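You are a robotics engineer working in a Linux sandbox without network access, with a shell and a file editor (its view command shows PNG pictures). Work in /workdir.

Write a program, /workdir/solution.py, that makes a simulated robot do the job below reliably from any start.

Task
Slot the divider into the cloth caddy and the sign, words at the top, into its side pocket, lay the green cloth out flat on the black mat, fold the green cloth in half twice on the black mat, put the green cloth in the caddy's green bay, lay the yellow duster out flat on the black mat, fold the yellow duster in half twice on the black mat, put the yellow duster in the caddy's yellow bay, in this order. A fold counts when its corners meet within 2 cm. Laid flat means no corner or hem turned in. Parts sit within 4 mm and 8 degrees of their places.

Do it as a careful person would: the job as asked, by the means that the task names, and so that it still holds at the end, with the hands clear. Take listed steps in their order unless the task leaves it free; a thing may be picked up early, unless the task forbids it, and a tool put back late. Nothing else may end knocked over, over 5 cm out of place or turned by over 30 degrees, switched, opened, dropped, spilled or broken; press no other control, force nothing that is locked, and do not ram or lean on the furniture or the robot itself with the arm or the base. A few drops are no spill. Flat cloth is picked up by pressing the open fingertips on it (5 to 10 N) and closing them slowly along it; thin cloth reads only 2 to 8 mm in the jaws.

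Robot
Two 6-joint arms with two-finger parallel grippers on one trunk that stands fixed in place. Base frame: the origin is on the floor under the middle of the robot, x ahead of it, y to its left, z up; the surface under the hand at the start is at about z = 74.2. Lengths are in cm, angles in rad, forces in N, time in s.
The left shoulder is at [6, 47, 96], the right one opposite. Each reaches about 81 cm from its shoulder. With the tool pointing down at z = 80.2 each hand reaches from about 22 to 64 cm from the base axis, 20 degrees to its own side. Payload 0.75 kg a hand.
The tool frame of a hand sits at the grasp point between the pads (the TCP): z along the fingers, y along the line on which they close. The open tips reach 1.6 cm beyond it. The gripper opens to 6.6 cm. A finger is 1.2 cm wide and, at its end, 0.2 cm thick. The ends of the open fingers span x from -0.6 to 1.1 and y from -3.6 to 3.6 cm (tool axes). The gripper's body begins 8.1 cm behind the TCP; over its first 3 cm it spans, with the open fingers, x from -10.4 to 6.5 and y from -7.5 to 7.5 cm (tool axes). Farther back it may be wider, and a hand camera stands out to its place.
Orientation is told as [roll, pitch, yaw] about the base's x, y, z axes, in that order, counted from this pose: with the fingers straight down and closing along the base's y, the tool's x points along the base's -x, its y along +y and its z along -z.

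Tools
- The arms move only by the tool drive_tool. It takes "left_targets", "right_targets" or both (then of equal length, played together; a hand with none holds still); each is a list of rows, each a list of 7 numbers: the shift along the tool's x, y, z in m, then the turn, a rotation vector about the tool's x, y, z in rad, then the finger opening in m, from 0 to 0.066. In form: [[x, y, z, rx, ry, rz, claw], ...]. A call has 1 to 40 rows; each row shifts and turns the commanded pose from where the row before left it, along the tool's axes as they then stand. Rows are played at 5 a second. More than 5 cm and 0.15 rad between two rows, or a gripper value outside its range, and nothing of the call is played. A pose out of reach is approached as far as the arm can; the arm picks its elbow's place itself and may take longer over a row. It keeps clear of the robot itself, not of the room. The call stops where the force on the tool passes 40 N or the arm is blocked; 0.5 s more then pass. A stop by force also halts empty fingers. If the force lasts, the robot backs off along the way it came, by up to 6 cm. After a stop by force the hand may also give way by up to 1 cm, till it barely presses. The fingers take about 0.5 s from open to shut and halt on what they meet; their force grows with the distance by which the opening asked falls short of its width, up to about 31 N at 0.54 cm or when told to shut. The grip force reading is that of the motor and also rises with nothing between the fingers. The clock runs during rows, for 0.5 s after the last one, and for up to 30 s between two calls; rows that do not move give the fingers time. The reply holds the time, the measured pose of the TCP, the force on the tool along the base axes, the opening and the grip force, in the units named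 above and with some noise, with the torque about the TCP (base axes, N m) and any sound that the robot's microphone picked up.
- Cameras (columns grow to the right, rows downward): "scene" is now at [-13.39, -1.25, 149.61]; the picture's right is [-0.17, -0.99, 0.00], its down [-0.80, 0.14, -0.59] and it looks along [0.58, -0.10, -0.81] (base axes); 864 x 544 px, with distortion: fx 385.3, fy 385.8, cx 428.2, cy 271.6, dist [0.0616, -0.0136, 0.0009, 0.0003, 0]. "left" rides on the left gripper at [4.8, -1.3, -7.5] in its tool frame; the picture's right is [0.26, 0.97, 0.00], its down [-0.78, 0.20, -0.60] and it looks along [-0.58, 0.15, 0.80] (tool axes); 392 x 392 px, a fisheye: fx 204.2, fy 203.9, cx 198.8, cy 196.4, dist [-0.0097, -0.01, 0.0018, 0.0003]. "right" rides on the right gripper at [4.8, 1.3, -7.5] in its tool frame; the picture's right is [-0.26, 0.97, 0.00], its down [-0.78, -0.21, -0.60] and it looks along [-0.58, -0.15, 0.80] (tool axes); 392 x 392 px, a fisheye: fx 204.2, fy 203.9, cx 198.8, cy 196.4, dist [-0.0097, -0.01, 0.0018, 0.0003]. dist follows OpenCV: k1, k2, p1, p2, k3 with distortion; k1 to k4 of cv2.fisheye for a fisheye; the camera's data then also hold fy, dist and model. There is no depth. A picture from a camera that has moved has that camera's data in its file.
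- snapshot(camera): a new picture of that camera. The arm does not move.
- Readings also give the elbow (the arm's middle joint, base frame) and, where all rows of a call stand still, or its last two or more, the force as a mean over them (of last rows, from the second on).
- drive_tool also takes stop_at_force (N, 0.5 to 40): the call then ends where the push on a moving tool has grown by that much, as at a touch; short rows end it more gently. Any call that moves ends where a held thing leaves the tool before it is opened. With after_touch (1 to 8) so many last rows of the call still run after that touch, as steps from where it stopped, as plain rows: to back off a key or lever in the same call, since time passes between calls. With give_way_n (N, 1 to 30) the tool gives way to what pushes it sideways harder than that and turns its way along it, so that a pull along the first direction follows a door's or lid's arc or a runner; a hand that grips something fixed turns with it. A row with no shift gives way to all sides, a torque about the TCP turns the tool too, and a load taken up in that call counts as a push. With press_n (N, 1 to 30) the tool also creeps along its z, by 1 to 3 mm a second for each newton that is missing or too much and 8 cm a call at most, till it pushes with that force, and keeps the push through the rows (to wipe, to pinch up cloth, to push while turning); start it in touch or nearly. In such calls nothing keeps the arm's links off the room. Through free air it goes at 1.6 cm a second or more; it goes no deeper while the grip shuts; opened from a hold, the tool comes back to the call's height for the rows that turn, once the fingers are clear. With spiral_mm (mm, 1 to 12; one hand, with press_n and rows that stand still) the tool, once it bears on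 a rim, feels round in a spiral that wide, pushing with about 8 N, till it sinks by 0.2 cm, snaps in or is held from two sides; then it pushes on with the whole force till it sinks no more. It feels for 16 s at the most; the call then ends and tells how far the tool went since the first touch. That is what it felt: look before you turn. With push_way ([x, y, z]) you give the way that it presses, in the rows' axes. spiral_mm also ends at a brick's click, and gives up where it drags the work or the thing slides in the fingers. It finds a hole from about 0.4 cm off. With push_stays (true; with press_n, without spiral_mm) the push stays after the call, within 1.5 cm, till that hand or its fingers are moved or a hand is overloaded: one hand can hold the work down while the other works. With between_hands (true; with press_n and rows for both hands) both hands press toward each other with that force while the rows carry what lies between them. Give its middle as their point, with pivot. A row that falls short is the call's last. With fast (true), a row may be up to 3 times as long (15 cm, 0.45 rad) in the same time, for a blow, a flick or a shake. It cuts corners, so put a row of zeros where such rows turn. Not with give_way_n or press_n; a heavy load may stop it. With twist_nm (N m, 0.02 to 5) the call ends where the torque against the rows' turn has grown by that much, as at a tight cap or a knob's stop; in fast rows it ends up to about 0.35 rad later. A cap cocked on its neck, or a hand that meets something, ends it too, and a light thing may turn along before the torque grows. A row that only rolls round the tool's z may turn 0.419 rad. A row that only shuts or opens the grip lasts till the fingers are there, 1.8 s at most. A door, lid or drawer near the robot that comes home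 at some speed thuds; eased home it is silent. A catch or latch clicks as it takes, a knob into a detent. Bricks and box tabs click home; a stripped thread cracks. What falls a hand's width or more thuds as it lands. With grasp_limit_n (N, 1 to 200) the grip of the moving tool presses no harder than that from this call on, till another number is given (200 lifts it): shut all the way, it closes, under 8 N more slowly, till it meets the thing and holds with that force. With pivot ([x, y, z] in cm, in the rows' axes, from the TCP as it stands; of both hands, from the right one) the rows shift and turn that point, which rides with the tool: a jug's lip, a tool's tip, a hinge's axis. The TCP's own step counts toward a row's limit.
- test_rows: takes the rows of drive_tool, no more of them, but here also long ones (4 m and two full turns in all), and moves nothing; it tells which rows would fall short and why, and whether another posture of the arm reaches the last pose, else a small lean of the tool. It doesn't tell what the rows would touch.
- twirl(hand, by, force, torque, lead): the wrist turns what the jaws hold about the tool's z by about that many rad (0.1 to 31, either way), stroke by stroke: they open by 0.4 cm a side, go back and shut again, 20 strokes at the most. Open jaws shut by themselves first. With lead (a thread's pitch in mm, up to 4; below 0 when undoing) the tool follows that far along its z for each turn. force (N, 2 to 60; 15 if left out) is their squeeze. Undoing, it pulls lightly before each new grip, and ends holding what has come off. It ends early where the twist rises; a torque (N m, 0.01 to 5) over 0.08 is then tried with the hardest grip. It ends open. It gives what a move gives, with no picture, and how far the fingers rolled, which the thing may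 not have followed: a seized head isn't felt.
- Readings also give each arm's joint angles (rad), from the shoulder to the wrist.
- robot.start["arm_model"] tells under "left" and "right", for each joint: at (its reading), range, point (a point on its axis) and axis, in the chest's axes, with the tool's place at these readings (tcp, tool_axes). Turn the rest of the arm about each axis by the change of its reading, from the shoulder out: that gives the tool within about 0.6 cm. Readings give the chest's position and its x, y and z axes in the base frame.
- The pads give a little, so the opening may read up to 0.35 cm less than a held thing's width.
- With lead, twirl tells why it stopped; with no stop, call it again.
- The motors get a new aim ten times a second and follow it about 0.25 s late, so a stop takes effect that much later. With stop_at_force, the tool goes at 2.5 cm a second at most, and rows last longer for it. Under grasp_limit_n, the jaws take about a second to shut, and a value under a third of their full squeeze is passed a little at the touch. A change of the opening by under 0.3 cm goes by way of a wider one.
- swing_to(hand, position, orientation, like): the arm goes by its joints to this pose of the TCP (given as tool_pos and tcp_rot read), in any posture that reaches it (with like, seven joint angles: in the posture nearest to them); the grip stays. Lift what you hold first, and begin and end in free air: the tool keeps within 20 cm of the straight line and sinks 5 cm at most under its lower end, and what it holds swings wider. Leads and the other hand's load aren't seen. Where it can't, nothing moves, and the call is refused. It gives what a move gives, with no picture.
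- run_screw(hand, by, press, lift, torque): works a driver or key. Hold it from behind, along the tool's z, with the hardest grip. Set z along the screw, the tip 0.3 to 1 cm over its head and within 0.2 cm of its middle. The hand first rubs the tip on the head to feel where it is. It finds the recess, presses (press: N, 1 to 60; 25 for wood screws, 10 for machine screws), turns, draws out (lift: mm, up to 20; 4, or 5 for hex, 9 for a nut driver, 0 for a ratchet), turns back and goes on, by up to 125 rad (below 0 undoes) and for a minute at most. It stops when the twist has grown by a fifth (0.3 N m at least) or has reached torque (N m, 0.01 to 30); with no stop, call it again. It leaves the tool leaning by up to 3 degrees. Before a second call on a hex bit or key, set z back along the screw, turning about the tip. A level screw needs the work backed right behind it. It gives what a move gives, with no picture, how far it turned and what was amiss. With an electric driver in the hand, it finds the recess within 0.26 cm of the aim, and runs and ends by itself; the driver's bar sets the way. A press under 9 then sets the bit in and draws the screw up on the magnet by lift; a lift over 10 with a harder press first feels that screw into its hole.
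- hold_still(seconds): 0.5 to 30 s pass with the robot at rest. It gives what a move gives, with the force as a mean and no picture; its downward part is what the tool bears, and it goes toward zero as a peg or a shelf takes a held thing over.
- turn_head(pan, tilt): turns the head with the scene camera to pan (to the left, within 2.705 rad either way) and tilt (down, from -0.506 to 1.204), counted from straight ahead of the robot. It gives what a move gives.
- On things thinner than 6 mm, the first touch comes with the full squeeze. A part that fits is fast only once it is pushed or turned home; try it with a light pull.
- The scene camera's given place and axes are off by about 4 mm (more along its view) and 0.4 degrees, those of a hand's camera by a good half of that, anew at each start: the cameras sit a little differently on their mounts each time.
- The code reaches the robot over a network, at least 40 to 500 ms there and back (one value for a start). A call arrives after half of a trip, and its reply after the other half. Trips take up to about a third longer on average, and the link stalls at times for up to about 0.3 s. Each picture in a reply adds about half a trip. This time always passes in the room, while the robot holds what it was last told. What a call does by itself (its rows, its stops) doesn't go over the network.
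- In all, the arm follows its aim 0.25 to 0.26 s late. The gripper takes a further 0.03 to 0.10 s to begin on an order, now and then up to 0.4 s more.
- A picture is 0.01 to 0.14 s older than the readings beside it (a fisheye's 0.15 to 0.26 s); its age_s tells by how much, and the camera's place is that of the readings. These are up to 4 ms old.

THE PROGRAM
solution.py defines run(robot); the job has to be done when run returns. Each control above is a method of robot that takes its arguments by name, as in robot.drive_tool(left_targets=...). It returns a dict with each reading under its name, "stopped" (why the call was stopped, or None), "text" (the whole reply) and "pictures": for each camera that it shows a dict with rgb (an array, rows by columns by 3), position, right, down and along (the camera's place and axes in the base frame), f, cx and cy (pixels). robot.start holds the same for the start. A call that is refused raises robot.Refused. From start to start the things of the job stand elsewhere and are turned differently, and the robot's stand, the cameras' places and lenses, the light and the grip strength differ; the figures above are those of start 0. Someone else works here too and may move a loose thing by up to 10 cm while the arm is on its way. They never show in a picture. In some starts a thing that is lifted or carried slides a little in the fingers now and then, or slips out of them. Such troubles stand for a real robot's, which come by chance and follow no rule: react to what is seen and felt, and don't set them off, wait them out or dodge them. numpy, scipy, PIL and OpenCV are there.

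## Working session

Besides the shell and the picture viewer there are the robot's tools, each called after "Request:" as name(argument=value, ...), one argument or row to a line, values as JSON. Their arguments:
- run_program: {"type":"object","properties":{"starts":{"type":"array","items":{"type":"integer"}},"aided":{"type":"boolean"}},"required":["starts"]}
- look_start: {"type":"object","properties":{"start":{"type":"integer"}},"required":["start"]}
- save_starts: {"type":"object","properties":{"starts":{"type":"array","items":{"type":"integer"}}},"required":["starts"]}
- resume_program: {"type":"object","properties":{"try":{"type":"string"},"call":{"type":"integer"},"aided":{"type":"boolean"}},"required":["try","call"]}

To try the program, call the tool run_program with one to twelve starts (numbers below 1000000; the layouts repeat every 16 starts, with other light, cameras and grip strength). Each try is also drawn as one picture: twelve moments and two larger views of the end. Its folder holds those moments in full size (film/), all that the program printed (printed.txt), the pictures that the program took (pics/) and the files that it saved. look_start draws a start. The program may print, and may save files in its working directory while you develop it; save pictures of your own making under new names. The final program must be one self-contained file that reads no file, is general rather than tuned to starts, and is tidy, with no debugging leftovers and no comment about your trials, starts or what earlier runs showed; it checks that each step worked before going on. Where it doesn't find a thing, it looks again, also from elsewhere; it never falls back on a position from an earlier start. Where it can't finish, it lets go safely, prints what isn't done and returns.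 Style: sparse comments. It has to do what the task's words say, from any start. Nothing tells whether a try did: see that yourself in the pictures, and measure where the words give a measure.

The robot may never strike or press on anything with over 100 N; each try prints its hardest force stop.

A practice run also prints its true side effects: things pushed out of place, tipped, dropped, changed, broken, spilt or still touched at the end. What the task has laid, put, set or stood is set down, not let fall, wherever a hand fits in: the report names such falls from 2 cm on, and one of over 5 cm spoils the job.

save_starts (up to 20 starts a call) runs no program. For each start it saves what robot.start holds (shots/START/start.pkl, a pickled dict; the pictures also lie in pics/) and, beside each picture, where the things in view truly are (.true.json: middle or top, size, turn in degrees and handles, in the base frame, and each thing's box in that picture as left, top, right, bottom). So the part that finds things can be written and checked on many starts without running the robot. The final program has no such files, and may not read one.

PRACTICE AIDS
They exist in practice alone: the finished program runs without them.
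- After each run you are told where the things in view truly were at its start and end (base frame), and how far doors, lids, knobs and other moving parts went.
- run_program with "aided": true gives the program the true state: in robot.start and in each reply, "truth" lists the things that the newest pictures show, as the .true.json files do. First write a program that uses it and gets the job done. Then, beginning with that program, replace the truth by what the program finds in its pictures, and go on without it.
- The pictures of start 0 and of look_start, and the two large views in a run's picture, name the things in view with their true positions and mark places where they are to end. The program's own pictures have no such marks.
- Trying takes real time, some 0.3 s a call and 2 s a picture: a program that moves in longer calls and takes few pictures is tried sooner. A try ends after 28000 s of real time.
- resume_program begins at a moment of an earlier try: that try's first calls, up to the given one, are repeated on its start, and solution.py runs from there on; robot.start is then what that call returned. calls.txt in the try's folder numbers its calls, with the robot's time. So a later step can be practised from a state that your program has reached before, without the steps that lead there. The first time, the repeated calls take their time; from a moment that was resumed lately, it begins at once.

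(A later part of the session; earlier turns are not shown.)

```bash
cd /workdir && cp -r src dev/old/src_1100 && wc -l src/* && cat b.sh && cat src/h_spread.py
```

```text
   108 src/a_geom.py
   130 src/b_edges.py
   321 src/c_arm.py
   248 src/d_world.py
   424 src/e_plates.py
    93 src/f_outline.py
   343 src/g_hands.py
   259 src/h_spread.py
   252 src/i_fold.py
    61 src/z_run.py
  2239 total
#!/bin/bash
cd /workdir
if [ -z "$1" ]; then cat src/[a-z]_*.py > solution.py; else cat src/[a-z]_*.py dev/dbg.py dev/$1.py > solution.py; fi
python -m py_compile solution.py && python dev/lint.py solution.py && echo BUILT $(date)


BLUNT, TURNED_IN = 1.3, 2.0


class Spreader:
    """Opens a cloth out: what trails when it is drawn over the mat is always one of its corners or hems."""

    def __init__(self, hands, colour, side, thickness):
        self.hands, self.world, self.rig = hands, hands.world, hands.rig
        self.colour, self.side, self.thickness = colour, side, thickness
        mat = self.world.mat.pos
        self.near = mat[0] - MAT_SIZE[0] / 2 + 2.0
        self.middle = mat[1] + np.clip(-mat[1], -1.5, 1.5)
        self.rng = np.random.default_rng(0)
        self.doubtful, self.share, self.stale, self.snags = [], 0.0, 0, 0
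        self.smoothed = self.crosswise = False

    def square(self, outline):
        """The corners of the spread cloth, anticlockwise from the near right one, and by how much each falls short."""
        box = cv2.boxPoints(cv2.minAreaRect(outline.points.astype(np.float32)))
        box = np.array(sorted(box, key=lambda p: angle_of(p - outline.centre)), float)
        sides = np.linalg.norm(box - np.roll(box, 1, 0), axis=1)
        short = -outline.inside(box)
        spread = outline.area > 0.92 * self.side ** 2 and np.abs(sides - self.side).max() < 1.8 and short.max() < 3
        return (box, short) if spread and self.world.on_mat(outline) else (None, None)

    @staticmethod
    def bulge(outline, a, b):
        return np.abs((outline.between(a, b) - a.xy) @ left_of(unit(b.xy - a.xy))).max()

    def hems(self, outline):
        """Pairs of corners that seem to be the ends of one hem, the likeliest first."""
        found = []
        for a, b in product(outline.corners, repeat=2):
            length = norm(a.xy - b.xy) / self.side
            if 0.72 < length < 1.07 and len(outline.between(a, b)) * outline.plan.step < 1.25 * length * self.side:
                nearness = left_of(unit(b.xy - a.xy))[0]
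                score = a.quality + b.quality + 0.2 * abs(nearness) - 3 * max(0.97 - length, 0) - 0.15 * self.bulge(outline, a, b)
                score -= 0.5 * sum(norm(c.xy - xy) < 6 for c in (a, b) for xy in self.doubtful)
                if score > 0.3 and (nearness > -0.5 or not self.hands.held):
                    found.append((score + self.rng.uniform(0, 0.1), a, b))
        return sorted(found, key=lambda f: -f[0])

    def hem_pinches(self, outline):
        hands, rig = self.hands, self.rig
        held, hands.held, pair = hands.held, {}, None
        for _, a, b in self.hems(outline)[:3]:
            left, right = (a, b) if a.xy[1] > b.xy[1] else (b, a)
            pair = pair or hands.together(hands.edge_pinches(rig.left, outline, left, left is a),
                                          hands.edge_pinches(rig.right, outline, right, right is a))
        hands.held = held
        return pair

    def tip_pinch(self, arm, outline, depth, partner=None):
        """A pinch at the corner that lies farthest by the measure depth."""
        farthest = max((depth(c.xy) for c in outline.corners), default=0)
        found = []
        for corner in outline.corners:
            # seen from the head, raised folds look like corners on the far side
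            hidden = max(-corner.inward @ unit(corner.xy), 0) * (outline.area < 0.4 * self.side ** 2 and partner is None)
            cost = 0.4 * (farthest - depth(corner.xy)) - corner.sharpness + hidden + self.rng.uniform(0, 0.2)
            # held exactly on its diagonal, a cloth hides one free corner under the other
            opposite = partner is not None and norm(corner.xy - partner) > self.side + 6.5
            for ahead in (True, False) if cost < 2 else ():
                options = {"offsets": (5.0, 6.0, 4.0)} if opposite else {}
                for pinch in self.hands.edge_pinches(arm, outline, corner, ahead, **options)[:1]:
                    towards = 0 if partner is None else pinch.along @ unit(partner - pinch.point)
                    found.append((cost + 0.6 * pinch.cost - 0.5 * towards, pinch))
        return min(found, key=lambda f: f[0])[1] if found else None

    def take_one_layer(self, pinches, outline):
        """Where an edge pinch has caught several layers, a light one farther in takes only the top one."""
        hands, again = self.hands, []
        hands.take(pinches, outline, self.colour)
        for p in pinches:
            pose = p.pose.shifted(-2.2 * p.outer * unit(at(p.pose.axes[:, 1], 0.0)) + at(p.along, 0.0) * 1.5)
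            if p.arm.width > 0.18 + 1.3 * self.thickness and p.arm.reaches(pose) and hands.room(p.arm, pose) > 0.8:
                again.append(Pinch(p.arm, pose, p.point, 0.0, p.along))
                again[-1].outer, again[-1].offset, again[-1].bite = p.outer, p.offset + 1.5, 5.7
        if again:
            hands.let_go(*(p.arm for p in again))
            hands.take(again, outline, self.colour, 8.0 + 2 * (self.share > 0.8))

    def any_pinch(self, outline, arms):
        """A pinch somewhere on the cloth, for when no corner can be had."""
        hands, plan = self.hands, outline.plan
        spots = plan.xy[outline.field > min(2.5, 0.6 * outline.field.max())]
        for spot in spots[self.rng.permutation(len(spots))[:25]]:
            for arm, yaw in product(arms, (0.0, np.pi / 2)):
                pinches = hands.ridge_pinches(arm, at(spot, SURFACE + 0.9), heading(self.world.caddy.yaw + yaw), 0.0, 5.5)
                if pinches and spot[0] > self.world.edge + 3:
                    return pinches[0]
        raise Mishap("it is out of reach")

    def draw_out(self, arm):
        """One hand lets the cloth hang free and draws it out along the table."""
        hands, here, x = self.hands, arm.goal, self.near + 7.5
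        top = self.side * 1.41
        if arm is self.rig.left:
            first, way = max(self.world.mat.pos[1] - 12, -12), ((0, top), (14, top - 14), (28, 12), (38, 4), (44, 2))
        else:
            first, way = self.world.mat.pos[1] + 10, ((-6, top), (0, top - 10), (-8, 14), (-16, 4), (-19, 2))
        tips = [np.array([x, first + y, SURFACE + z]) for y, z in way]
        tips = [at(here.tip + share * (tips[0] - here.tip), max(SURFACE + z, here.tip[2]))
                for share, z in ((0.1, 16), (0.5, top - 5))] + tips
        path = [arm.reaching(tips[0], here.facing)]
        path += [arm.reaching(tip, -arm.side * max(abs(arm.bearing(tip)), 0.9), 0.15) for tip in tips[1:]]
        hands.carry({arm: path[:3]}, 20, rest=4)
        hands.carry({arm: path[3:]}, 20)
        self.crosswise = False

    def trail(self, arm):
        self.draw_out(arm)
        if arm is self.rig.right:
            self.hands.let_go(arm)

    def unhook(self, arm):
        """Frees a cloth that has caught on a fingertip: the other hand holds it down while that one rises."""
        hands, other, spot = self.hands, self.rig.other(arm), np.array([self.near + 7.5, self.world.mat.pos[1], SURFACE])
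        self.snags += 1
        if self.snags > 6:
            raise Trouble("the cloth does not come off the finger")
        down = arm.reaching(spot + [0, 12 * arm.side, 0], -arm.side, 0.1, grip=PINCH_OPENING)
        hands.held[arm] = snag = Pinch(arm, down, down.tip[:2], 0.0)
        try:
            if other not in hands.held:
                self.draw_out(arm)
                outline, hold = hands.find(hands.watch(), self.colour), arm.goal.tip[:2]
                pinch = self.tip_pinch(other, outline, lambda xy: norm(xy - hold), hold) or self.any_pinch(outline, [other])
                hands.take([pinch], outline, self.colour)
            hands.carry({other: other.reaching(spot + [0, -8 * arm.side, 3], other.goal.facing, 0.1), arm: down.raised(16)}, 15, rest=2)
            if self.rig.move({arm: arm.reaching(spot + [0, 15 * arm.side, 40], -arm.side)}, 2.5, stop_at_force=22):
                hands.carry({arm: [down.raised(4), down]}, (15, 5))
                hands.nip([snag], 11)
                raise Mishap("it holds fast to the finger")
        finally:
            hands.held.pop(arm, None)
        hands.stand_by()
        self.trail(other)

    def spread(self):
        """Both hands let the cloth hang free, pull it taut and draw it onto the mat."""
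        hands, arms = self.hands, self.rig.arms
        span = norm(arms[0].goal.tip - arms[1].goal.tip) - 0.3
        hang = np.array([self.near + 6, self.middle, SURFACE + self.side + 3])
        facings = hands.hang(hang, span)
        while span < 1.41 * self.side - 2:
            span += 2.0
            hands.both([hands.pair(hang, span, facings)], 8, rest=1)
            if span - hands.span() > 0.8:
                break
        span = hands.span() - 0.6
        is_hem = abs(span + sum(p.offset for p in hands.held.values()) - self.side) < 3
        length = np.interp(span, [self.side - 2, 1.41 * self.side - 5], [self.side - 1.5, 0.75 * self.side])
        # a pinched hem stays turned in unless it leads the way
        leading = np.array([hands.held[arm].outer * arm.goal.axes[0, 1] for arm in arms])
        towards = is_hem and (leading < 0).all()
        if towards:
            end = self.near + 1.5
            way = [(end + x, SURFACE + z, cant) for x, z, cant in (
                (length + 4, length + 2, -1), (length - 1, length - 2, -1), (0.6 * length, 0.58 * length, -1),
                (0.3 * length, 0.22 * length, -0.6), (3, 2.5, 0), (0, 1.2, 0))]
        else:
            end = self.near + length + 0.8
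            way = [(x, z, cant * (x < end - 5)) for x, z, cant in hands.over_edge(length, end, 1.2)]
        middle = self.middle - is_hem * (hands.held[arms[0]].offset - hands.held[arms[1]].offset) / 2
        while middle < self.middle + 8 and hands.room(arms[1], hands.pair(at([end, middle], SURFACE), span, facings)[1].opened(4.5)) < 1.0:
            middle += 0.5
        pairs = [hands.pair(np.array([x, middle, z]), span, facings, cant=0.3 * cant) for x, z, cant in way]
        hands.both(pairs[:1], 15, rest=3)
        hands.both(pairs[1:], [20] * (len(pairs) - 2) + [10])
        self.doubtful = [arm.goal.tip[:2] for arm, lead in zip(arms, leading) if (lead < 0) != towards]
        self.crosswise = not is_hem
        if is_hem:
            hands.let_go(*arms)

    def strokes(self, arm, corner, centre):
        """Ways of stroking out over a corner, the best first."""
        for skew in (0.0, 0.3, -0.3, 0.55, -0.55):
            outward = heading(angle_of(corner - centre) + skew)
            start = corner + 1.9 * unit(centre - corner) - 3.0 * outward
            found = []
            for p in self.hands.ridge_pinches(arm, at(start, SURFACE), left_of(outward), 0.0, 0.6, cant=-0.08):
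                end, p.along = p.pose.shifted(at(2.8 * outward, 0.0), 6.2), outward
                if self.hands.room(arm, end) > 0.5 and arm.reaches(end):
                    found.append(p)
            if found:
                break
        return found

    def smooth(self, outline, corners, short):
        self.smoothed = True
        for pair in ((3, 0), (2, 1)):
            options = [self.strokes(arm, corners[k], corners.mean(0)) for arm, k in zip(self.rig.arms, pair) if short[k] > BLUNT]
            pinches = len(options) > 1 and self.hands.together(*options) or [found[0] for found in options if found][:1]
            if pinches:
                self.hands.stroke(pinches, outline, self.colour)

    def open_further(self, outline):
        hands, rig, held = self.hands, self.rig, list(self.hands.held)
        self.share = share = outline.area / self.side ** 2
        self.smoothed = False
        self.stale = 0 if share > 0.8 else self.stale
        pinches = self.hem_pinches(outline) if share > 0.48 and len(held) != 1 and self.stale < 2 else None
        if pinches:
            self.stale += 1
            hands.let_go(*held)
            self.take_one_layer(pinches, outline)
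            return self.spread()
        if held:
            keeper = min(held[::-1], key=lambda arm: hands.held[arm].offset > 3.5 or not hands.held[arm].outer)
            hold = keeper.goal.tip[:2]
            hands.let_go(*(arm for arm in held if arm is not keeper))
            pinch = self.tip_pinch(rig.other(keeper), outline, (lambda xy: -xy[0]) if self.crosswise else lambda xy: norm(xy - hold), hold)
            if pinch is None or norm(pinch.point - hold) < 14 or len(hands.missed) > 1:
                return hands.let_go(keeper)
            if self.crosswise:
                self.take_one_layer([pinch], outline)
            else:
                hands.take([pinch], outline, self.colour)
            return self.spread()
        self.stale = 0
        pinch = len(hands.missed) < 3 and self.tip_pinch(rig.left, outline, lambda xy: 0.0)
        if pinch and share > 0.4:
            self.take_one_layer([pinch], outline)
        else:
            pinch = pinch or self.any_pinch(outline, rig.arms)
            hands.take([pinch], outline, self.colour)
        return self.trail(pinch.arm)

    def carry_on(self):
        """After a mishap: a corner that is still held is kept for the next step."""
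        hands = self.hands
        try:
            hands.lift_free()
            if len(hands.held) == 1:
                arm, = hands.held
                if arm.goal.tip[2] > SURFACE + 5:
                    hands.stand_by()
                    self.trail(arm)
                    return
                if self.share < 0.6:
                    return
        except Mishap:
            pass
        hands.recover()

    def work_on(self, outline):
        """Takes the next step towards a flat cloth; gives its corners once it is."""
        corners, short = (None, None) if self.hands.held else self.square(outline)
        if corners is not None and short.max() > BLUNT and not self.smoothed:
            self.smooth(outline, corners, short)
        elif corners is not None and short.max() < TURNED_IN:
            self.smoothed = False
            return corners
        else:
            self.open_further(outline)
        return None
```

```bash
cd /workdir && cat src/i_fold.py && cat src/z_run.py
```

```text
MOST_LOOKS, STRICT_LOOKS = 110, 30
VERTEX_BITE = 3.6


class Folder:
    """Folds by pinching along the middle: the halves hang together and are drawn down onto the mat."""

    def __init__(self, name, spreader, fitter):
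        self.name, self.spreader, self.fitter = name, spreader, fitter
        self.hands, self.world, self.rig = spreader.hands, spreader.world, spreader.rig
        self.colour, self.side, self.thickness = spreader.colour, spreader.side, spreader.thickness
        self.folds, self.retries, self.lenience = 0, 0, 0.0

    @staticmethod
    def box(outline, side):
        """The outline's four corners, anticlockwise, beginning with the two that lie towards side."""
        points = cv2.boxPoints(cv2.minAreaRect(outline.points.astype(np.float32)))
        points = sorted(points, key=lambda p: wrap(angle_of(p - outline.centre) - angle_of(side) - np.pi / 2))
        corners = [outline.corner_near(p, 2.0) for p in points]
        return np.array([p if c is None else c.xy for p, c in zip(points, corners)])

    def release(self, arms, under=-UP, opening=2.4):
        """Opens the hands without moving the finger under the spine, and draws them back along the fingers."""
        paths = {}
        for arm in arms:
            here = arm.goal
            way = here.axes[:, 1] * -np.sign(here.axes[:, 1] @ under)
            opened = here.shifted(at(way, abs(way[2])) * opening / 2, opening)
            paths[arm] = [opened, opened.shifted(-3 * here.axes[:, 2]), opened.shifted(-4 * here.axes[:, 2] + 3 * UP, opening + 1.5)]
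        self.hands.held.clear()
        self.hands.insist(paths, 8, grip_speed=4)

    def middle_pinches(self, corners, inset=2.2):
        near_right, far_right, far_left, near_left = corners
        # the half that ends on top comes out longer, and the other one is to show under it
        share = 0.5 - (0.3 + 0.7 * self.thickness) / self.side
        left, right = near_left + share * (far_left - near_left), near_right + share * (far_right - near_right)
        along = unit(left - right)
        return self.hands.together(*(self.hands.ridge_pinches(arm, at(end - arm.side * inset * along, SURFACE), -arm.side * along, 16)
                                     for arm, end in zip(self.rig.arms, (left, right))))

    def fold_once(self, outline, pinches):
        hands, spreader, length = self.hands, self.spreader, self.side / 2 - 1.5
        span = norm(pinches[0].pose.tip - pinches[1].pose.tip) - 0.3
        hands.take(pinches, outline, self.colour, exact=True)
        facings = hands.hang(np.array([spreader.near + 6, spreader.middle, SURFACE + length + 3]), span)
        middle = max(self.world.mat.pos[1] - 3.9, -4.0)
        way = hands.over_edge(length, spreader.near + length - 0.4 - 0.17 * middle, 1.3)
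        pairs = [hands.pair(np.array([x, middle, z]), span, facings, cant=0.45 * cant) for x, z, cant in way]
        hands.both(pairs[:1], 12, rest=3)
        hands.both(pairs[1:], 10, rest=1)
        self.release(self.rig.arms)

    def cross_pinches(self, outline):
        """Two ridges across the halved cloth, so close together that the left hand leans over the right one's camera."""
        hands, corners = self.hands, self.box(outline, heading(0.0))
        hem, along = corners[2:].mean(0), unit(left_of(corners[3] - corners[2]))
        along *= np.sign(along[0])
        depth = np.median(outline.between_rims(hem, along), 0)
        # the half that ends on top comes out longer, most of all at the hem
        for inset, short in ((0, 0), (-0.4, 0), (0, -0.4), (-0.4, -0.4), (0.4, -0.5), (-0.8, 0.4), (-0.8, -0.5), (-0.9, 1.0), (0.9, -0.7)):
            near, far = (at(hem + x * along - aside * self.thickness * left_of(along), SURFACE + self.thickness)
                         for x, aside in ((depth[0] + 1.0 + 3.3 * self.thickness + inset, 2.8), (depth[1] - 2.0 - short, 2.1)))
            pair = hands.together(hands.ridge_pinches(self.rig.left, near, along, 16, 6.4, (0.45, 0.55, 0.63), [0]),
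                                  hands.ridge_pinches(self.rig.right, far, along, 16, 6.4, (0.15, 0.07, 0.0, -0.08, -0.16, -0.24), [0]), 2.5)
            if pair:
                return pair
        raise Mishap("it is out of reach")

    def fold_again(self, outline):
        hands, arms, length = self.hands, self.rig.arms, self.side / 2 - 1.5
        near, far = pinches = self.cross_pinches(outline)
        hands.hover({near.arm: near.pose.shifted(at(-2.9 * near.along, HOVER)), far.arm: far.pose.raised(HOVER)})
        hands.reach_for(pinches, outline, self.colour, True)
        stopped = hands.nip(pinches, 22)
        hands.held.update({p.arm: p for p in pinches})
        hands.check(stopped)
        start = level((near.pose.tip + far.pose.tip) / 2, near.pose.tip[2], angle_of(near.along))
        # any pull between the hands would draw the inner layer out of the fingers
        slack = max(norm(near.pose.tip - far.pose.tip) - hands.span(), 0) + 0.6
        holds = {p.arm: (start.inverse() @ p.pose).shifted([p.arm.side * slack / 2, 0, 0]) for p in pinches}

        def carried(frames):
            return {arm: [(frame @ hold).opened(0.0) for frame in frames] for arm, hold in holds.items()}

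        end = self.spreader.near + length + 0.5
        for cant, y in product((0.55, 0.45, 0.35, 0.25, 0.12), np.maximum((-4, -6, -2, 0), self.world.mat.pos[1] - 5.5)):
            frames = [Pose([x, y, z], turn([0, share * (cant if x > 35 else 0.45), 0]) @ turn(-UP * np.pi / 2))
                      for x, z, share in hands.over_edge(length, end, 1.3 + 2 * self.thickness)]
            if all(arm.reaches(*path[-2:], slack=0.3) and hands.room(arm, path[-1]) > 1 for arm, path in carried(frames).items()):
                break
        lifted = start.shifted([-2, -1, length + 3 - self.thickness])
        turning = [level(lifted.pos + share ** 2 * (frames[0].pos - lifted.pos), lifted.pos[2], start.yaw - share * (np.pi / 2 + start.yaw))
                   for share in (0.2, 0.4, 0.6, 0.8)]
        hands.carry(carried([start.raised(2.5), lifted]), 10, rest=1)
        self.rig.settle(*arms, within=0.4, angle=0.04, rounds=1)
        hands.carry(carried([*turning, frames[0]]), 12, rest=3)
        hands.carry(carried(frames[1:]), 10, rest=1)
        self.release(arms)

    def take_vertex(self, outline, arm):
        """Where the two folds meet, one fingertip holds the cloth down while the other gathers all its layers."""
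        hands, corners = self.hands, cv2.boxPoints(cv2.minAreaRect(outline.points.astype(np.float32)))
        vertex = max(corners, key=lambda p: p @ heading(-np.pi / 4))
        inward = unit(corners.mean(0) - vertex)
        rim, opening, cant = outline.rim(vertex, inward), VERTEX_BITE + 1.1, 0.9 * self.thickness
        if rim is None:
            raise Mishap("the folds do not meet")
        tip = at(rim + inward * (VERTEX_BITE - opening / 2 * np.cos(cant)), SURFACE + opening / 2 * np.sin(cant))
        _, pose = next(hands.fitting(arm, tip, angle_of(-left_of(inward)), opening, cant), (0, None))
        if pose is None:
            raise Mishap("it is out of reach")
        pinch = Pinch(arm, pose, rim, 12)
        hands.reach_for([pinch], outline, self.colour, False)
        hands.grasped([pinch], hands.nip([pinch], 5, {arm: at(-inward * np.cos(cant), np.sin(cant)) / 2}))
        return inward

    def way_into_bay(self, outline, arm):
        """Poses along the bay's diagonal, as far to the right as the cloth and the hand have room."""
        length, end = self.side / np.sqrt(2) - VERTEX_BITE, VERTEX_BITE - 10.3
        way = ((18, 10, 0.2), (11, 9, 0.4), (end + 0.55 * length, 6.3, 0.4), (end + 0.2 * length, 5, 0.24),
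               (end, 1.3 + 2 * self.thickness, 0.08))
        for aside in np.linspace(max(BAY_SIZE - 1.2 - self.sides(outline)[1], 0), 0, 5):
            diagonal = self.world.bay(self.colour) @ level((0, -aside), 0.0, np.pi / 4)
            path = [arm.reaching(diagonal @ [0, y, z], diagonal.yaw, 0.15, cant, 0.0) for y, z, cant in way]
            if self.hands.room(arm, path[-1]) > 0.8:
                break
        return path, diagonal.axes[:, 1]

    def stow(self, outline):
        """Draws the cloth over a corner of its bay's rim and down into the bay."""
        hands, arm = self.hands, self.rig.right
        inward = self.take_vertex(outline, arm)
        path, trailing = self.way_into_bay(outline, arm)
        lifted = arm.reaching(at(arm.goal.tip[:2] + 3 * inward, SURFACE + 10), arm.goal.facing, 0.1, 0.0, 0.0)
        hands.carry({arm: [lifted, path[0]]}, 10, rest=3)
        hands.carry({arm: path[1:]}, 8, rest=1)
        self.release([arm], under=-trailing)

    @staticmethod
    def sides(outline):
        return sorted(cv2.minAreaRect(outline.points.astype(np.float32))[1])

    def folded(self, outline):
        """Whether the outline is roughly that of the cloth with its folds."""
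        (short, long), half = self.sides(outline), self.side / 2
        if self.folds == 1:
            return half - 1 < short < half + 2.2 and abs(long - self.side) < 1.5 and outline.area > 0.88 * short * long
        return half - 1 < short and long < half + 3 and outline.area > 0.85 * short * long

    def excess(self, outline):
        """By how much the outline exceeds that of the folded cloth with its corners together."""
        (short, long), thickness = self.sides(outline), self.thickness
        if self.folds == 1:
            gaps = 1 - thickness / 3 - outline.area / (short * long)
            return max(short - (self.side / 2 + 7 * thickness - 0.35), 15 * gaps, abs(long - self.side) - 1.0)
        return short + long - (self.side + 9.3 * thickness - 0.45)

    def neat(self, outline):
        excess, allowed = self.excess(outline), self.lenience * self.folds / 2
        if excess > 0:
            verdict = "it is made again" if excess > allowed else "its corners may be more than 2 cm apart"
            print(f"{self.name}: fold {self.folds} is {excess:.1f} cm too wide; {verdict}")
        return excess <= allowed

    def from_above(self, xy, z):
        """The cloth around xy as the right hand sees it, or None."""
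        hands, arm = self.hands, self.rig.right
        turns = (hand_axes(arm.bearing(xy), lean) for lean in np.arange(-0.15, 0.8, 0.1))
        poses = [Pose(at(xy, z) - axes @ [2.3, 1.3, 20.5], axes, OPEN) for axes in turns]
        hands.hover({arm: next(filter(arm.reaches, poses), poses[-1])})
        view, plan = self.world.close_up(arm, learn=False), Plan(xy - 19, xy + 19, 0.25)
        found = blobs(morph(hands.seen(view, self.colour, plan, z) > 0.45, cv2.MORPH_CLOSE, 1), 700)
        return Outline(plan, ndi.binary_fill_holes(found[0]), z) if found else None

    def stowed(self, lenience):
        bay = self.world.bay(self.colour)
        outline = self.from_above(bay.pos[:2], bay.pos[2] + 3 * self.thickness)
        if outline is None or self.excess(outline) > lenience + 1.6 or not self.folded(outline):
            return False
        return np.abs(bay.inverse() @ at(outline.points, 0.0))[:, :2].max() < BAY_SIZE / 2 + 0.6 + lenience / 4

    def start_over(self, reason=None):
        self.folds = self.retries = 0
        if reason:
            print(f"{self.name}: {reason}; it is laid out again")

    def judge(self, outline):
        """Goes back to the step that the cloth's outline calls for."""
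        if self.folds == 2 and not self.folded(outline):
            self.folds, self.retries = 1, self.retries + 1
        if self.folds and (self.retries > 2 or not self.folded(outline) or not self.world.on_mat(outline)):
            self.start_over("it does not lie folded on the mat")
        elif self.folds == 1 and not self.neat(outline):
            self.start_over()

    def finish(self, outline):
        """Stows the cloth if its folds are neat; tells whether it then lies in its bay."""
        outline = self.from_above(outline.centre, SURFACE + 3 * self.thickness) or outline
        if not self.neat(outline):
            self.start_over()
            return False
        self.retries += 1
        self.stow(outline)
        if self.stowed(self.lenience):
            return True
        self.start_over("it does not lie folded in its bay")
        return False

    def advance(self):
        """Looks and takes the next step; tells whether that was the last one."""
        hands, spreader = self.hands, self.spreader
        view = hands.watch()
        snagged = hands.snagged(view, self.colour)
        if snagged:
            self.start_over("it has caught on a finger")
            spreader.unhook(snagged)
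            return False
        if not hands.held and self.fitter.restore(view):
            return False
        outline = hands.find(view, self.colour, 0.15 + self.folds * self.thickness)
        self.judge(outline)
        if self.folds == 2:
            return self.finish(outline)
        if self.folds == 1:
            self.folds = 2
            self.fold_again(outline)
        elif (corners := spreader.work_on(outline)) is not None:
            if pinches := self.middle_pinches(corners):
                self.folds = 1
                self.fold_once(outline, pinches)
            else:
                spreader.open_further(outline)
        return False

    def work(self):
        """Lays the cloth out, folds it twice and stows it; each step is checked, and a poor one is made again."""
        self.start_over()
        for looks in range(MOST_LOOKS):
            self.lenience = 0.03 * max(looks - STRICT_LOOKS, 0)
            try:
                if self.advance():
                    return
            except Mishap as mishap:
                print(f"{self.name}: {mishap}")
                if self.folds:
                    self.hands.recover()
                else:
                    self.spreader.carry_on()
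        raise Trouble(f"the {self.name} could not be folded and stowed")


CLOTH_SIDE = 28.0
CLOTHS = (("green cloth", GREEN, 0.3), ("yellow duster", YELLOW, 0.15))


class Job:
    """The steps in their order; those that remain are not done yet."""

    def __init__(self, robot):
        self.rig = Rig(robot)
        self.world = World(self.rig)
        self.fitter, self.hands, self.folders = Fitter(self.world), Hands(self.world), []
        self.steps = [(f"fit the {plate.name}", partial(self.fitter.place, plate)) for plate in self.fitter.plates]
        self.steps += [(f"lay out, fold and stow the {cloth[0]}", partial(self.put_away, *cloth)) for cloth in CLOTHS]
        self.steps += [("check that everything has stayed in its place", self.review)]

    def put_away(self, name, colour, thickness):
        self.folders.append(Folder(name, Spreader(self.hands, colour, CLOTH_SIDE, thickness), self.fitter))
        self.folders[-1].work()

    def review(self):
        """Makes good what a later step has disturbed."""
        for folder in self.folders[:-1]:
            if not folder.stowed(folder.lenience + 2):
                print(f"{folder.name}: it has been disturbed and is put away again")
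                folder.work()
        self.rig.park()
        for _ in self.fitter.plates:
            self.fitter.restore(self.world.overview())

    def work(self):
        self.rig.park()
        self.world.survey()
        self.world.calibrate()
        while self.steps:
            name, step = self.steps[0]
            step()
            del self.steps[0]
            print(f"Done: {name}")

    def let_go(self):
        """Sets down whatever the hands hold."""
        if self.hands.held:
            self.hands.recover()
        for arm in self.rig.arms:
            if arm.aim.grip == 0 and arm.width > 0.5:
                self.rig.move({arm: arm.goal.raised(SURFACE - arm.goal.tip[2])}, 2.5, stop_at_force=6)
                self.rig.grip({arm: OPEN}, 4)


def run(robot):
    job = Job(robot)
    try:
        job.work()
    except Exception as trouble:
        print(f"Stopped: {trouble!r}")
        for name, _ in job.steps:
            print(f"Not done: {name}")
        job.let_go()
    job.rig.park()
```

```bash
cd /workdir && cat src/g_hands.py
```

```text
BITE = 2.7
PINCH_OPENING = 4.5
HOVER = 5.0
LEANS = (0.1, 0.0, 0.2, -0.1, 0.3, -0.2, 0.4, -0.3, 0.5, -0.4, 0.6, -0.5)
DECK, DECK_SIZE = Pose([0, 0, 60]), (31, 80, 62)
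HAND_BLOCKS = (((0, 0, -0.7), (2.4, 8, 4.6)), ((0, 0, -5.5), (4, 12.9, 5.2)), ((0, 0, -9.8), (7, 15, 3.4)),
               ((-6.8, 0, -11), (7.6, 6, 5.9)), ((5, 0, -7.7), (3, 5.4, 2.6)), ((0, 0, -17), (6, 7, 12)))


class Mishap(Exception):
    """The cloth slipped, or was not where it had been seen."""


class Pinch:
    """A place for the open fingertips; the hand's picture is checked within radius of point."""

    def __init__(self, arm, pose, point, radius, along=None, cost=0.0):
        self.arm, self.pose, self.point, self.radius, self.along, self.cost = arm, pose, point, radius, along, cost
        self.outer, self.offset, self.bite = 0.0, 0.0, BITE


def gap(*hands):
    """Clearance between two hands, each given as its arm and pose."""
    return min(box_distance(pose @ arm.body(pose.grip), other @ Pose(centre), size)
               for (arm, pose), (_, other) in (hands, hands[::-1]) for centre, size in HAND_BLOCKS)


def cant_towards(direction, facing, cant):
    return cant * np.sign(direction @ left_of(heading(facing)))


class Hands:
    """Seeing, pinching, carrying and letting go of cloth."""

    def __init__(self, world):
        self.world, self.rig = world, world.rig
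        self.held, self.missed = {}, []

    def seen(self, view, colour, plan, z):
        return sample(cloth_share(view, colour), view.project(at(plan.xy, z)), np.nan)

    def watch(self):
        """The head's picture, with the free hands out of the way."""
        self.stand_by()
        view = self.world.overview()
        self.world.track_caddy(view)
        return view

    def outline(self, view, colour, height):
        """The cloth in an overview, or None."""
        world, plan = self.world, self.world.plan
        label = plan.fill(rectangle(world.bay(colour), LABEL_SIZE, 0.8))
        mask = (self.seen(view, colour, plan, SURFACE + height) > 0.45) & ~label
        for blob in blobs(morph(mask, cv2.MORPH_CLOSE, 1), 700):
            if world.table[blob].mean() > 0.4:
                return Outline(plan, ndi.binary_fill_holes(blob), SURFACE + height)
        return None

    @staticmethod
    def apart(arm, view, colour):
        """How far the cloth is from a hand's fingertips, across the view."""
        tip = arm.pose.tip
        pixels = np.sort(np.linalg.norm(np.argwhere(view.classes == colour)[:, ::-1] - view.project(tip), axis=1))
        return pixels[10] * norm(tip - view.pos) / view.focal[0] if len(pixels) > 10 else np.inf

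    def snagged(self, view, colour):
        """The open hand on whose fingertip the cloth has caught, or None."""
        for arm in self.rig.arms:
            if arm not in self.held and self.apart(arm, view, colour) < 3:
                self.insist({arm: arm.goal.raised(12)}, 15, rest=2)
                if self.apart(arm, self.world.overview(), colour) < 3:
                    return arm
        return None

    def find(self, view, colour, height=0.15):
        """The cloth's outline; the head looks around if the view does not show it."""
        outline = self.outline(view, colour, height)
        empty = [arm for arm in self.held if outline is None or self.apart(arm, view, colour) > 9]
        if empty:
            self.let_go(*empty)
            raise Mishap("it does not show at the fingers")
        if outline is None:
            self.rig.park()
            for pan, tilt in ((0.0, 0.0), (0.45, 0.0), (-0.45, 0.0), (0.0, 0.25)):
                self.world.glance(pan, tilt)
                outline = outline or self.outline(self.world.overview(), colour, height)
            self.world.glance(0.0, 0.0)
        if outline is None:
            raise Trouble("the cloth is nowhere in sight")
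        return outline

    def room(self, arm, pose):
        """Clearance of a hand from the caddy, the wall and the robot."""
        world, points = self.world, pose @ arm.body(pose.grip)
        return min(world.caddy_gap(points), world.mat.pos[0] + 30 - points[:, 0].max(), box_distance(points, DECK, DECK_SIZE))

    def fitting(self, arm, tip, yaw, opening, cant=0.0, leans=LEANS):
        """Poses with the open fingertips at tip that the arm reaches and has room for."""
        other, fingers = self.rig.other(arm), tip + np.outer(np.linspace(-0.5, 0.5, 7) * opening, at(left_of(heading(yaw)), 0.0))
        if self.world.caddy_gap(fingers) < 0.8:
            return
        for lean in leans:
            pose = tips_at(tip, hand_axes(yaw, lean, cant), opening)
            if arm.reaches(pose.raised(-0.7), pose, slack=0.4) and arm.reaches(pose.raised(HOVER + 1)) and self.room(arm, pose) > 0.8:
                if other not in self.held or gap((arm, pose), (other, other.goal.opened(0.0))) > 3.0:
                    yield abs(lean - 0.05) + 0.1 * abs(arm.roll(pose)), pose

    def edge_pinches(self, arm, outline, corner, ahead, offsets=(1.5, 2.2, 3.0, 4.0, 5.0)):
        """Ways of pinching an edge beside a corner with one fingertip on the cloth, the best first."""
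        along = corner.ahead if ahead else corner.behind
        found = []
        for skew in (0, 0.2, -0.2, 0.4, -0.4):
            across = heading(angle_of(along) + skew + (np.pi / 2 if ahead else -np.pi / 2))
            for offset in offsets:
                rim = outline.rim(corner.xy + offset * along, across)
                if rim is not None and outline.inside(rim + BITE * across) > 1.0:
                    break
            else:
                continue
            tip = at(rim + (BITE - PINCH_OPENING / 2) * across, SURFACE)
            if box_distance(tip[None], self.world.caddy, TRAY_SIZE) < 0 or tip[0] < self.world.edge + 2:
                continue
            extra = 2 * abs(skew) + 0.3 * abs(offset - offsets[0]) + sum(norm(rim - spot) < 3 for spot in self.missed)
            for flip in (0, np.pi):
                for cost, pose in islice(self.fitting(arm, tip, angle_of(along) + skew + flip, PINCH_OPENING), 4):
                    pinch = Pinch(arm, pose, rim, 5.5, heading(angle_of(along) + skew), cost + extra + 0.1 * flip)
                    pinch.outer, pinch.offset = -np.sign(across @ pose.axes[:2, 1]), offset
                    found.append(pinch)
        return sorted(found, key=lambda p: p.cost)

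    def ridge_pinches(self, arm, tip, along, radius, opening=4.0, leans=LEANS, flips=(0, np.pi), cant=0.0):
        """Ways of raising a ridge that runs through tip, with both fingertips on the cloth, the best first."""
        found = [Pinch(arm, pose, tip[:2], radius, along, cost + 0.1 * flip) for flip in flips
                 for cost, pose in islice(self.fitting(arm, tip, angle_of(along) + flip, opening, cant * np.cos(flip), leans), 5)]
        return sorted(found, key=lambda p: p.cost)

    @staticmethod
    def together(first, second, least=3.5):
        pairs = sorted(product(first[:12], second[:12]), key=lambda p: p[0].cost + p[1].cost)
        return next((list(pair) for pair in pairs if gap(*((p.arm, p.pose) for p in pair)) > least), None)

    def hover(self, poses, height=SURFACE + 12):
        """Brings hands to poses by a way above the things on the table."""
        paths = {}
        for arm, pose in poses.items():
            here = arm.goal
            far = norm((here.pos - pose.pos)[:2]) > 3 or abs(wrap(here.facing - pose.facing)) > 0.5
            away = here.raised(far * max(height - here.tip[2], 0), arm.aim.grip)
            above = (pose.raised(far * max(z - pose.tip[2], 0)) for z in height - np.arange(8))
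            paths[arm] = [away if arm.reaches(away) else arm.reaching(away.tip, away.facing, grip=away.grip),
                          next(filter(arm.reaches, above), pose), pose]
        self.carry(paths, 24, rest=1)

    def locate(self, pinch, outline, colour, follow):
        """How far the hand is to move by its own picture; unless it is to follow the cloth, that is only checked."""
        arm, point = pinch.arm, pinch.point
        view = self.world.close_up(arm, learn=False)
        own = view.tool.twist_to(arm.pose) * [1, 1, 0, 0, 0, 1]
        if not pinch.radius:
            return own
        other = self.rig.other(arm)
        body = other.pose @ other.body(other.width)
        body = body[(body - view.pos) @ view.axes[:, 2] > 1]
        if len(body) > 2:
            cv2.fillConvexPoly(view.classes, cv2.convexHull(view.project(body).astype(np.int32)), 0)
        patch = Plan(point - pinch.radius, point + pinch.radius, 0.2 + pinch.radius / 100)
        share = self.seen(view, colour, patch, outline.z)
        known = np.isfinite(share) & (np.linalg.norm(patch.xy - point, axis=-1) < pinch.radius)
        known &= np.abs(outline.inside(patch.xy)) < (5.5 if pinch.radius < 6 else 2.0)
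        if known.sum() < 200:
            return own
        shift = np.zeros(2)
        for step, count in ((0.3, 8), (0.06, 4)):
            shifts = shift + step * np.array(list(product(range(-count, count + 1), repeat=2)))
            expected = np.clip(0.5 + 3 * outline.inside(patch.xy[known] - shifts[:, None]), 0, 1)
            misfit = np.abs(expected - share[known]).mean(1) + 0.008 * (shifts ** 2).sum(1)
            shift = shifts[misfit.argmin()]
        if misfit.min() > 0.25 - 0.05 * follow or norm(shift) > (2.6 if follow and misfit.min() < 0.12 else 1.8):
            self.missed.append(point)
            raise Mishap("it is not where it was seen")
        return own + np.r_[shift, 0, 0, 0, 0] * follow

    def reach_for(self, pinches, outline, colour, exact):
        """Brings the open fingertips onto the cloth."""
        self.hover({p.arm: p.pose.raised(HOVER) for p in pinches})
        for p in pinches:
            p.pose = p.pose.twisted(self.locate(p, outline, colour, not exact))
        self.carry({p.arm: p.pose.raised(1.5) for p in pinches}, 10, rest=1)
        self.rig.settle(*(p.arm for p in pinches), within=0.2, angle=0.012 if exact else 0.025, rounds=2 + exact, weights=(1, 1, 0.4))
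        self.carry({p.arm: p.pose.raised(-0.3) for p in pinches}, 4)
        for _ in range(3 * exact):
            misses = {p: at(p.pose.tip - p.arm.pose.tip, 0.0) for p in pinches}
            off = [p for p, miss in misses.items() if abs(miss @ p.pose.axes[:, 1]) > 0.08 or norm(miss) > 0.5]
            if not off:
                break
            self.carry({p.arm: p.pose.raised(1.5) for p in off}, 8)
            for p in off:
                p.arm.trim[:3] += 0.8 * misses[p]
            self.carry({p.arm: [p.pose.raised(1.5), p.pose.raised(-0.3)] for p in off}, 4)

    def rub(self, arms, openings, force, shifts=None):
        """Presses the fingertips down while they open or close."""
        touch = {arm: arm.aim.raised(arm.read.pos[2] - arm.aim.pos[2]) for arm in arms}
        stopped = self.rig.play({arm: [Pose(p.pos, p.axes, p.grip, (force + 2) * k) for k in (0.4, 0.7, 1, 1)]
                                 for arm, p in touch.items()})
        rows = {}
        for arm, p in touch.items():
            push, way = force + 2 + np.clip(force - arm.force[2], -5, 5), np.zeros(3) if shifts is None else shifts[arm]
            # the slight sway keeps the rows at their pace
            rows[arm] = [Pose(p.pos + p.axes[:, 0] * 0.012 * (k % 2) + way * (grip - openings[0]), p.axes, grip, push) for k, grip in enumerate(openings)]
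        return stopped or self.rig.play(rows)

    def nip(self, pinches, force, shifts=None):
        """Closes the fingertips along the cloth, going on if it springs free on the way."""
        arms, opening = [p.arm for p in pinches], pinches[0].pose.grip
        for _ in range(6):
            stopped = self.rub(arms, np.r_[np.linspace(opening, 0, int(2 * opening) + 2), 0, 0], force, shifts)
            opening = min(arm.width for arm in arms)
            if "left the tool" not in (stopped or "") or opening < 0.1:
                break
        return stopped

    def take(self, pinches, outline, colour, force=11.0, exact=False):
        self.reach_for(pinches, outline, colour, exact)
        self.grasped(pinches, self.nip(pinches, force))

    def grasped(self, pinches, stopped):
        for p in pinches:
            self.held[p.arm] = p
        self.missed += [p.point for p in pinches]
        self.check(stopped)
        self.carry({p.arm: p.arm.pose.raised(2.5, 0.0) for p in pinches}, 8)
        self.missed = []

    def check(self, stopped):
        lost = [arm for arm in self.held if arm.width < 0.05 or "left the tool" in (stopped or "") and f"({arm.name} hand)" in stopped]
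        for arm in lost:
            del self.held[arm]
        if lost or stopped:
            raise Mishap("it slipped" if lost else stopped)

    def carry(self, paths, speed, **options):
        self.check(self.rig.move(paths, speed, **options))

    def insist(self, paths, speed, **options):
        """A motion that is taken up again after a stop."""
        for _ in range(3):
            if not self.rig.move(paths, speed, **options):
                break

    def let_go(self, *arms):
        """Sets pinched edges down: the inner fingertip stays while the outer one strokes the hem out."""
        if not arms:
            return
        self.rig.move({arm: arm.goal.raised(SURFACE + 0.1 + 0.3 * arm.width - arm.goal.tip[2]) for arm in arms}, 8, stop_at_force=18)
        paths = {}
        for arm in arms:
            here, pinch = arm.goal, self.held.pop(arm)
            opening = pinch.bite + 0.8
            opened = here.shifted((unit(at(here.axes[:, 1], 0.0)) * pinch.outer + UP * abs(here.axes[2, 1])) * opening / 2, opening)
            paths[arm] = [opened, opened.raised(2.5), opened.raised(5.0, 6.0)]
        self.insist(paths, 10, grip_speed=4.5)

    def stroke(self, pinches, outline, colour):
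        """Smooths corners: the inner fingertip holds the cloth while the outer one slides out over the corner."""
        arms = [p.arm for p in pinches]
        self.reach_for(pinches, outline, colour, False)
        shifts = {p.arm: p.pose.axes[:, 1] * np.sign(p.pose.axes[:2, 1] @ p.along) / 2 for p in pinches}
        self.rub(arms, np.r_[0.6, 0.6, np.linspace(0.6, 6.2, 9), 6.2], 11, shifts)
        self.insist({arm: arm.goal.raised(4.0) for arm in arms}, 10)

    def lift_free(self):
        paths = {arm: [arm.goal.raised(0.5, max(arm.aim.grip, 3.0)), arm.goal.raised(max(SURFACE + 8 - arm.goal.tip[2], 0.5), PINCH_OPENING)]
                 for arm in self.rig.arms if arm not in self.held}
        if paths:
            self.insist(paths, 10)

    def recover(self):
        """Sets down on the mat whatever is still held."""
        mat = self.world.mat.pos
        self.lift_free()
        for _ in range(2):
            try:
                self.stand_by()
                paths = {}
                for arm in self.held:
                    here, end = arm.goal, mat[:2] + (4, arm.side * (12 if len(self.held) > 1 else 3))
                    if here.tip[2] > SURFACE + 3.5 or box_distance(here.tip[None], self.world.mat, (*MAT_SIZE, 9)) > 0:
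                        paths[arm] = [arm.reaching(at(xy, z), here.facing, 0.1, grip=0.0) for xy, z in
                                      ((here.tip, max(here.tip[2], SURFACE + 18)), (end - (12, 0), SURFACE + 22), (end, SURFACE + 2))]
                if paths:
                    self.carry(paths, 15)
                break
            except Mishap:
                continue
        self.let_go(*self.held)

    def stand_by(self):
        """Takes the free hands out of the head's view of the mat."""
        poses = {}
        for arm in self.rig.arms:
            pose = tips_at(np.array([self.world.mat.pos[0] - 11, arm.side * 36, SURFACE + 19]), hand_axes(-arm.side * 1.0), PINCH_OPENING)
            if arm not in self.held and norm(arm.goal.pos - pose.pos) > 3:
                poses[arm] = pose
        if poses:
            self.hover(poses)

    def pair(self, middle, span, facings, angle=np.pi / 2, cant=0.0):
        """Poses of both hands holding a line; cant turns the fingers towards the robot."""
        reach, poses = at(heading(angle), 0.0) * span / 2, []
        for arm, facing in zip(self.rig.arms, facings):
            lean = (0.15 + max(24 - span, 0) * 0.045) * np.cos(facing - angle - (arm.side + 1) * np.pi / 2)
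            poses.append(arm.reaching(middle + arm.side * reach, facing, lean, cant_towards(-heading(0.0), facing, cant), 0.0, 1.3))
        return poses

    def both(self, pairs, speed, **options):
        self.carry(dict(zip(self.rig.arms, zip(*pairs))), speed, **options)

    def span(self):
        return norm(self.rig.left.pose.tip - self.rig.right.pose.tip)

    def hang(self, middle, span):
        """Lifts what both hands hold and brings it across in front of the robot; gives the hands' headings."""
        arms = self.rig.arms
        a, b = (arm.goal.tip for arm in arms)
        start, angle = (a + b) / 2, angle_of(a - b)
        facings, turns = np.array([arm.goal.facing for arm in arms]), np.zeros(2)
        for k, arm in enumerate(arms):
            # each hand turns its part of the cloth towards the other hand, the way that its last joint allows
            end = wrap(facings[k] - arm.side * np.pi / 2 - angle_of(self.held[arm].along) - arm.bearing(middle))
            turns[k] = end - wrap(facings[k] - arm.bearing(arm.goal.pos)) + arm.bearing(middle) - arm.bearing(arm.goal.pos)
        self.both([self.pair(at(start + (middle - start) * share, start[2] + (middle[2] - start[2]) * rise), span,
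                             facings + turns * share, angle + wrap(np.pi / 2 - angle) * share)
                   for share, rise in ((0.05, 0.3), (0.2, 0.6), (0.5, 0.85), (0.8, 0.97), (1, 1))], 18, rest=1)
        return facings + turns

    def over_edge(self, length, end, height):
        """Way (x, z, share of the cant) that draws a hanging cloth over the table's edge, which combs it straight."""
        edge, low = self.world.edge, max(0.45 * length, 6.5)
        return [(x, SURFACE + z, cant) for x, z, cant in (
            (edge - 3.5, length + 3, 0.5), (edge - 3.5, low, 1), (edge + 4, 0.6 * low, 1), (end - 4, height + 1, 1), (end, height, 1))]
```

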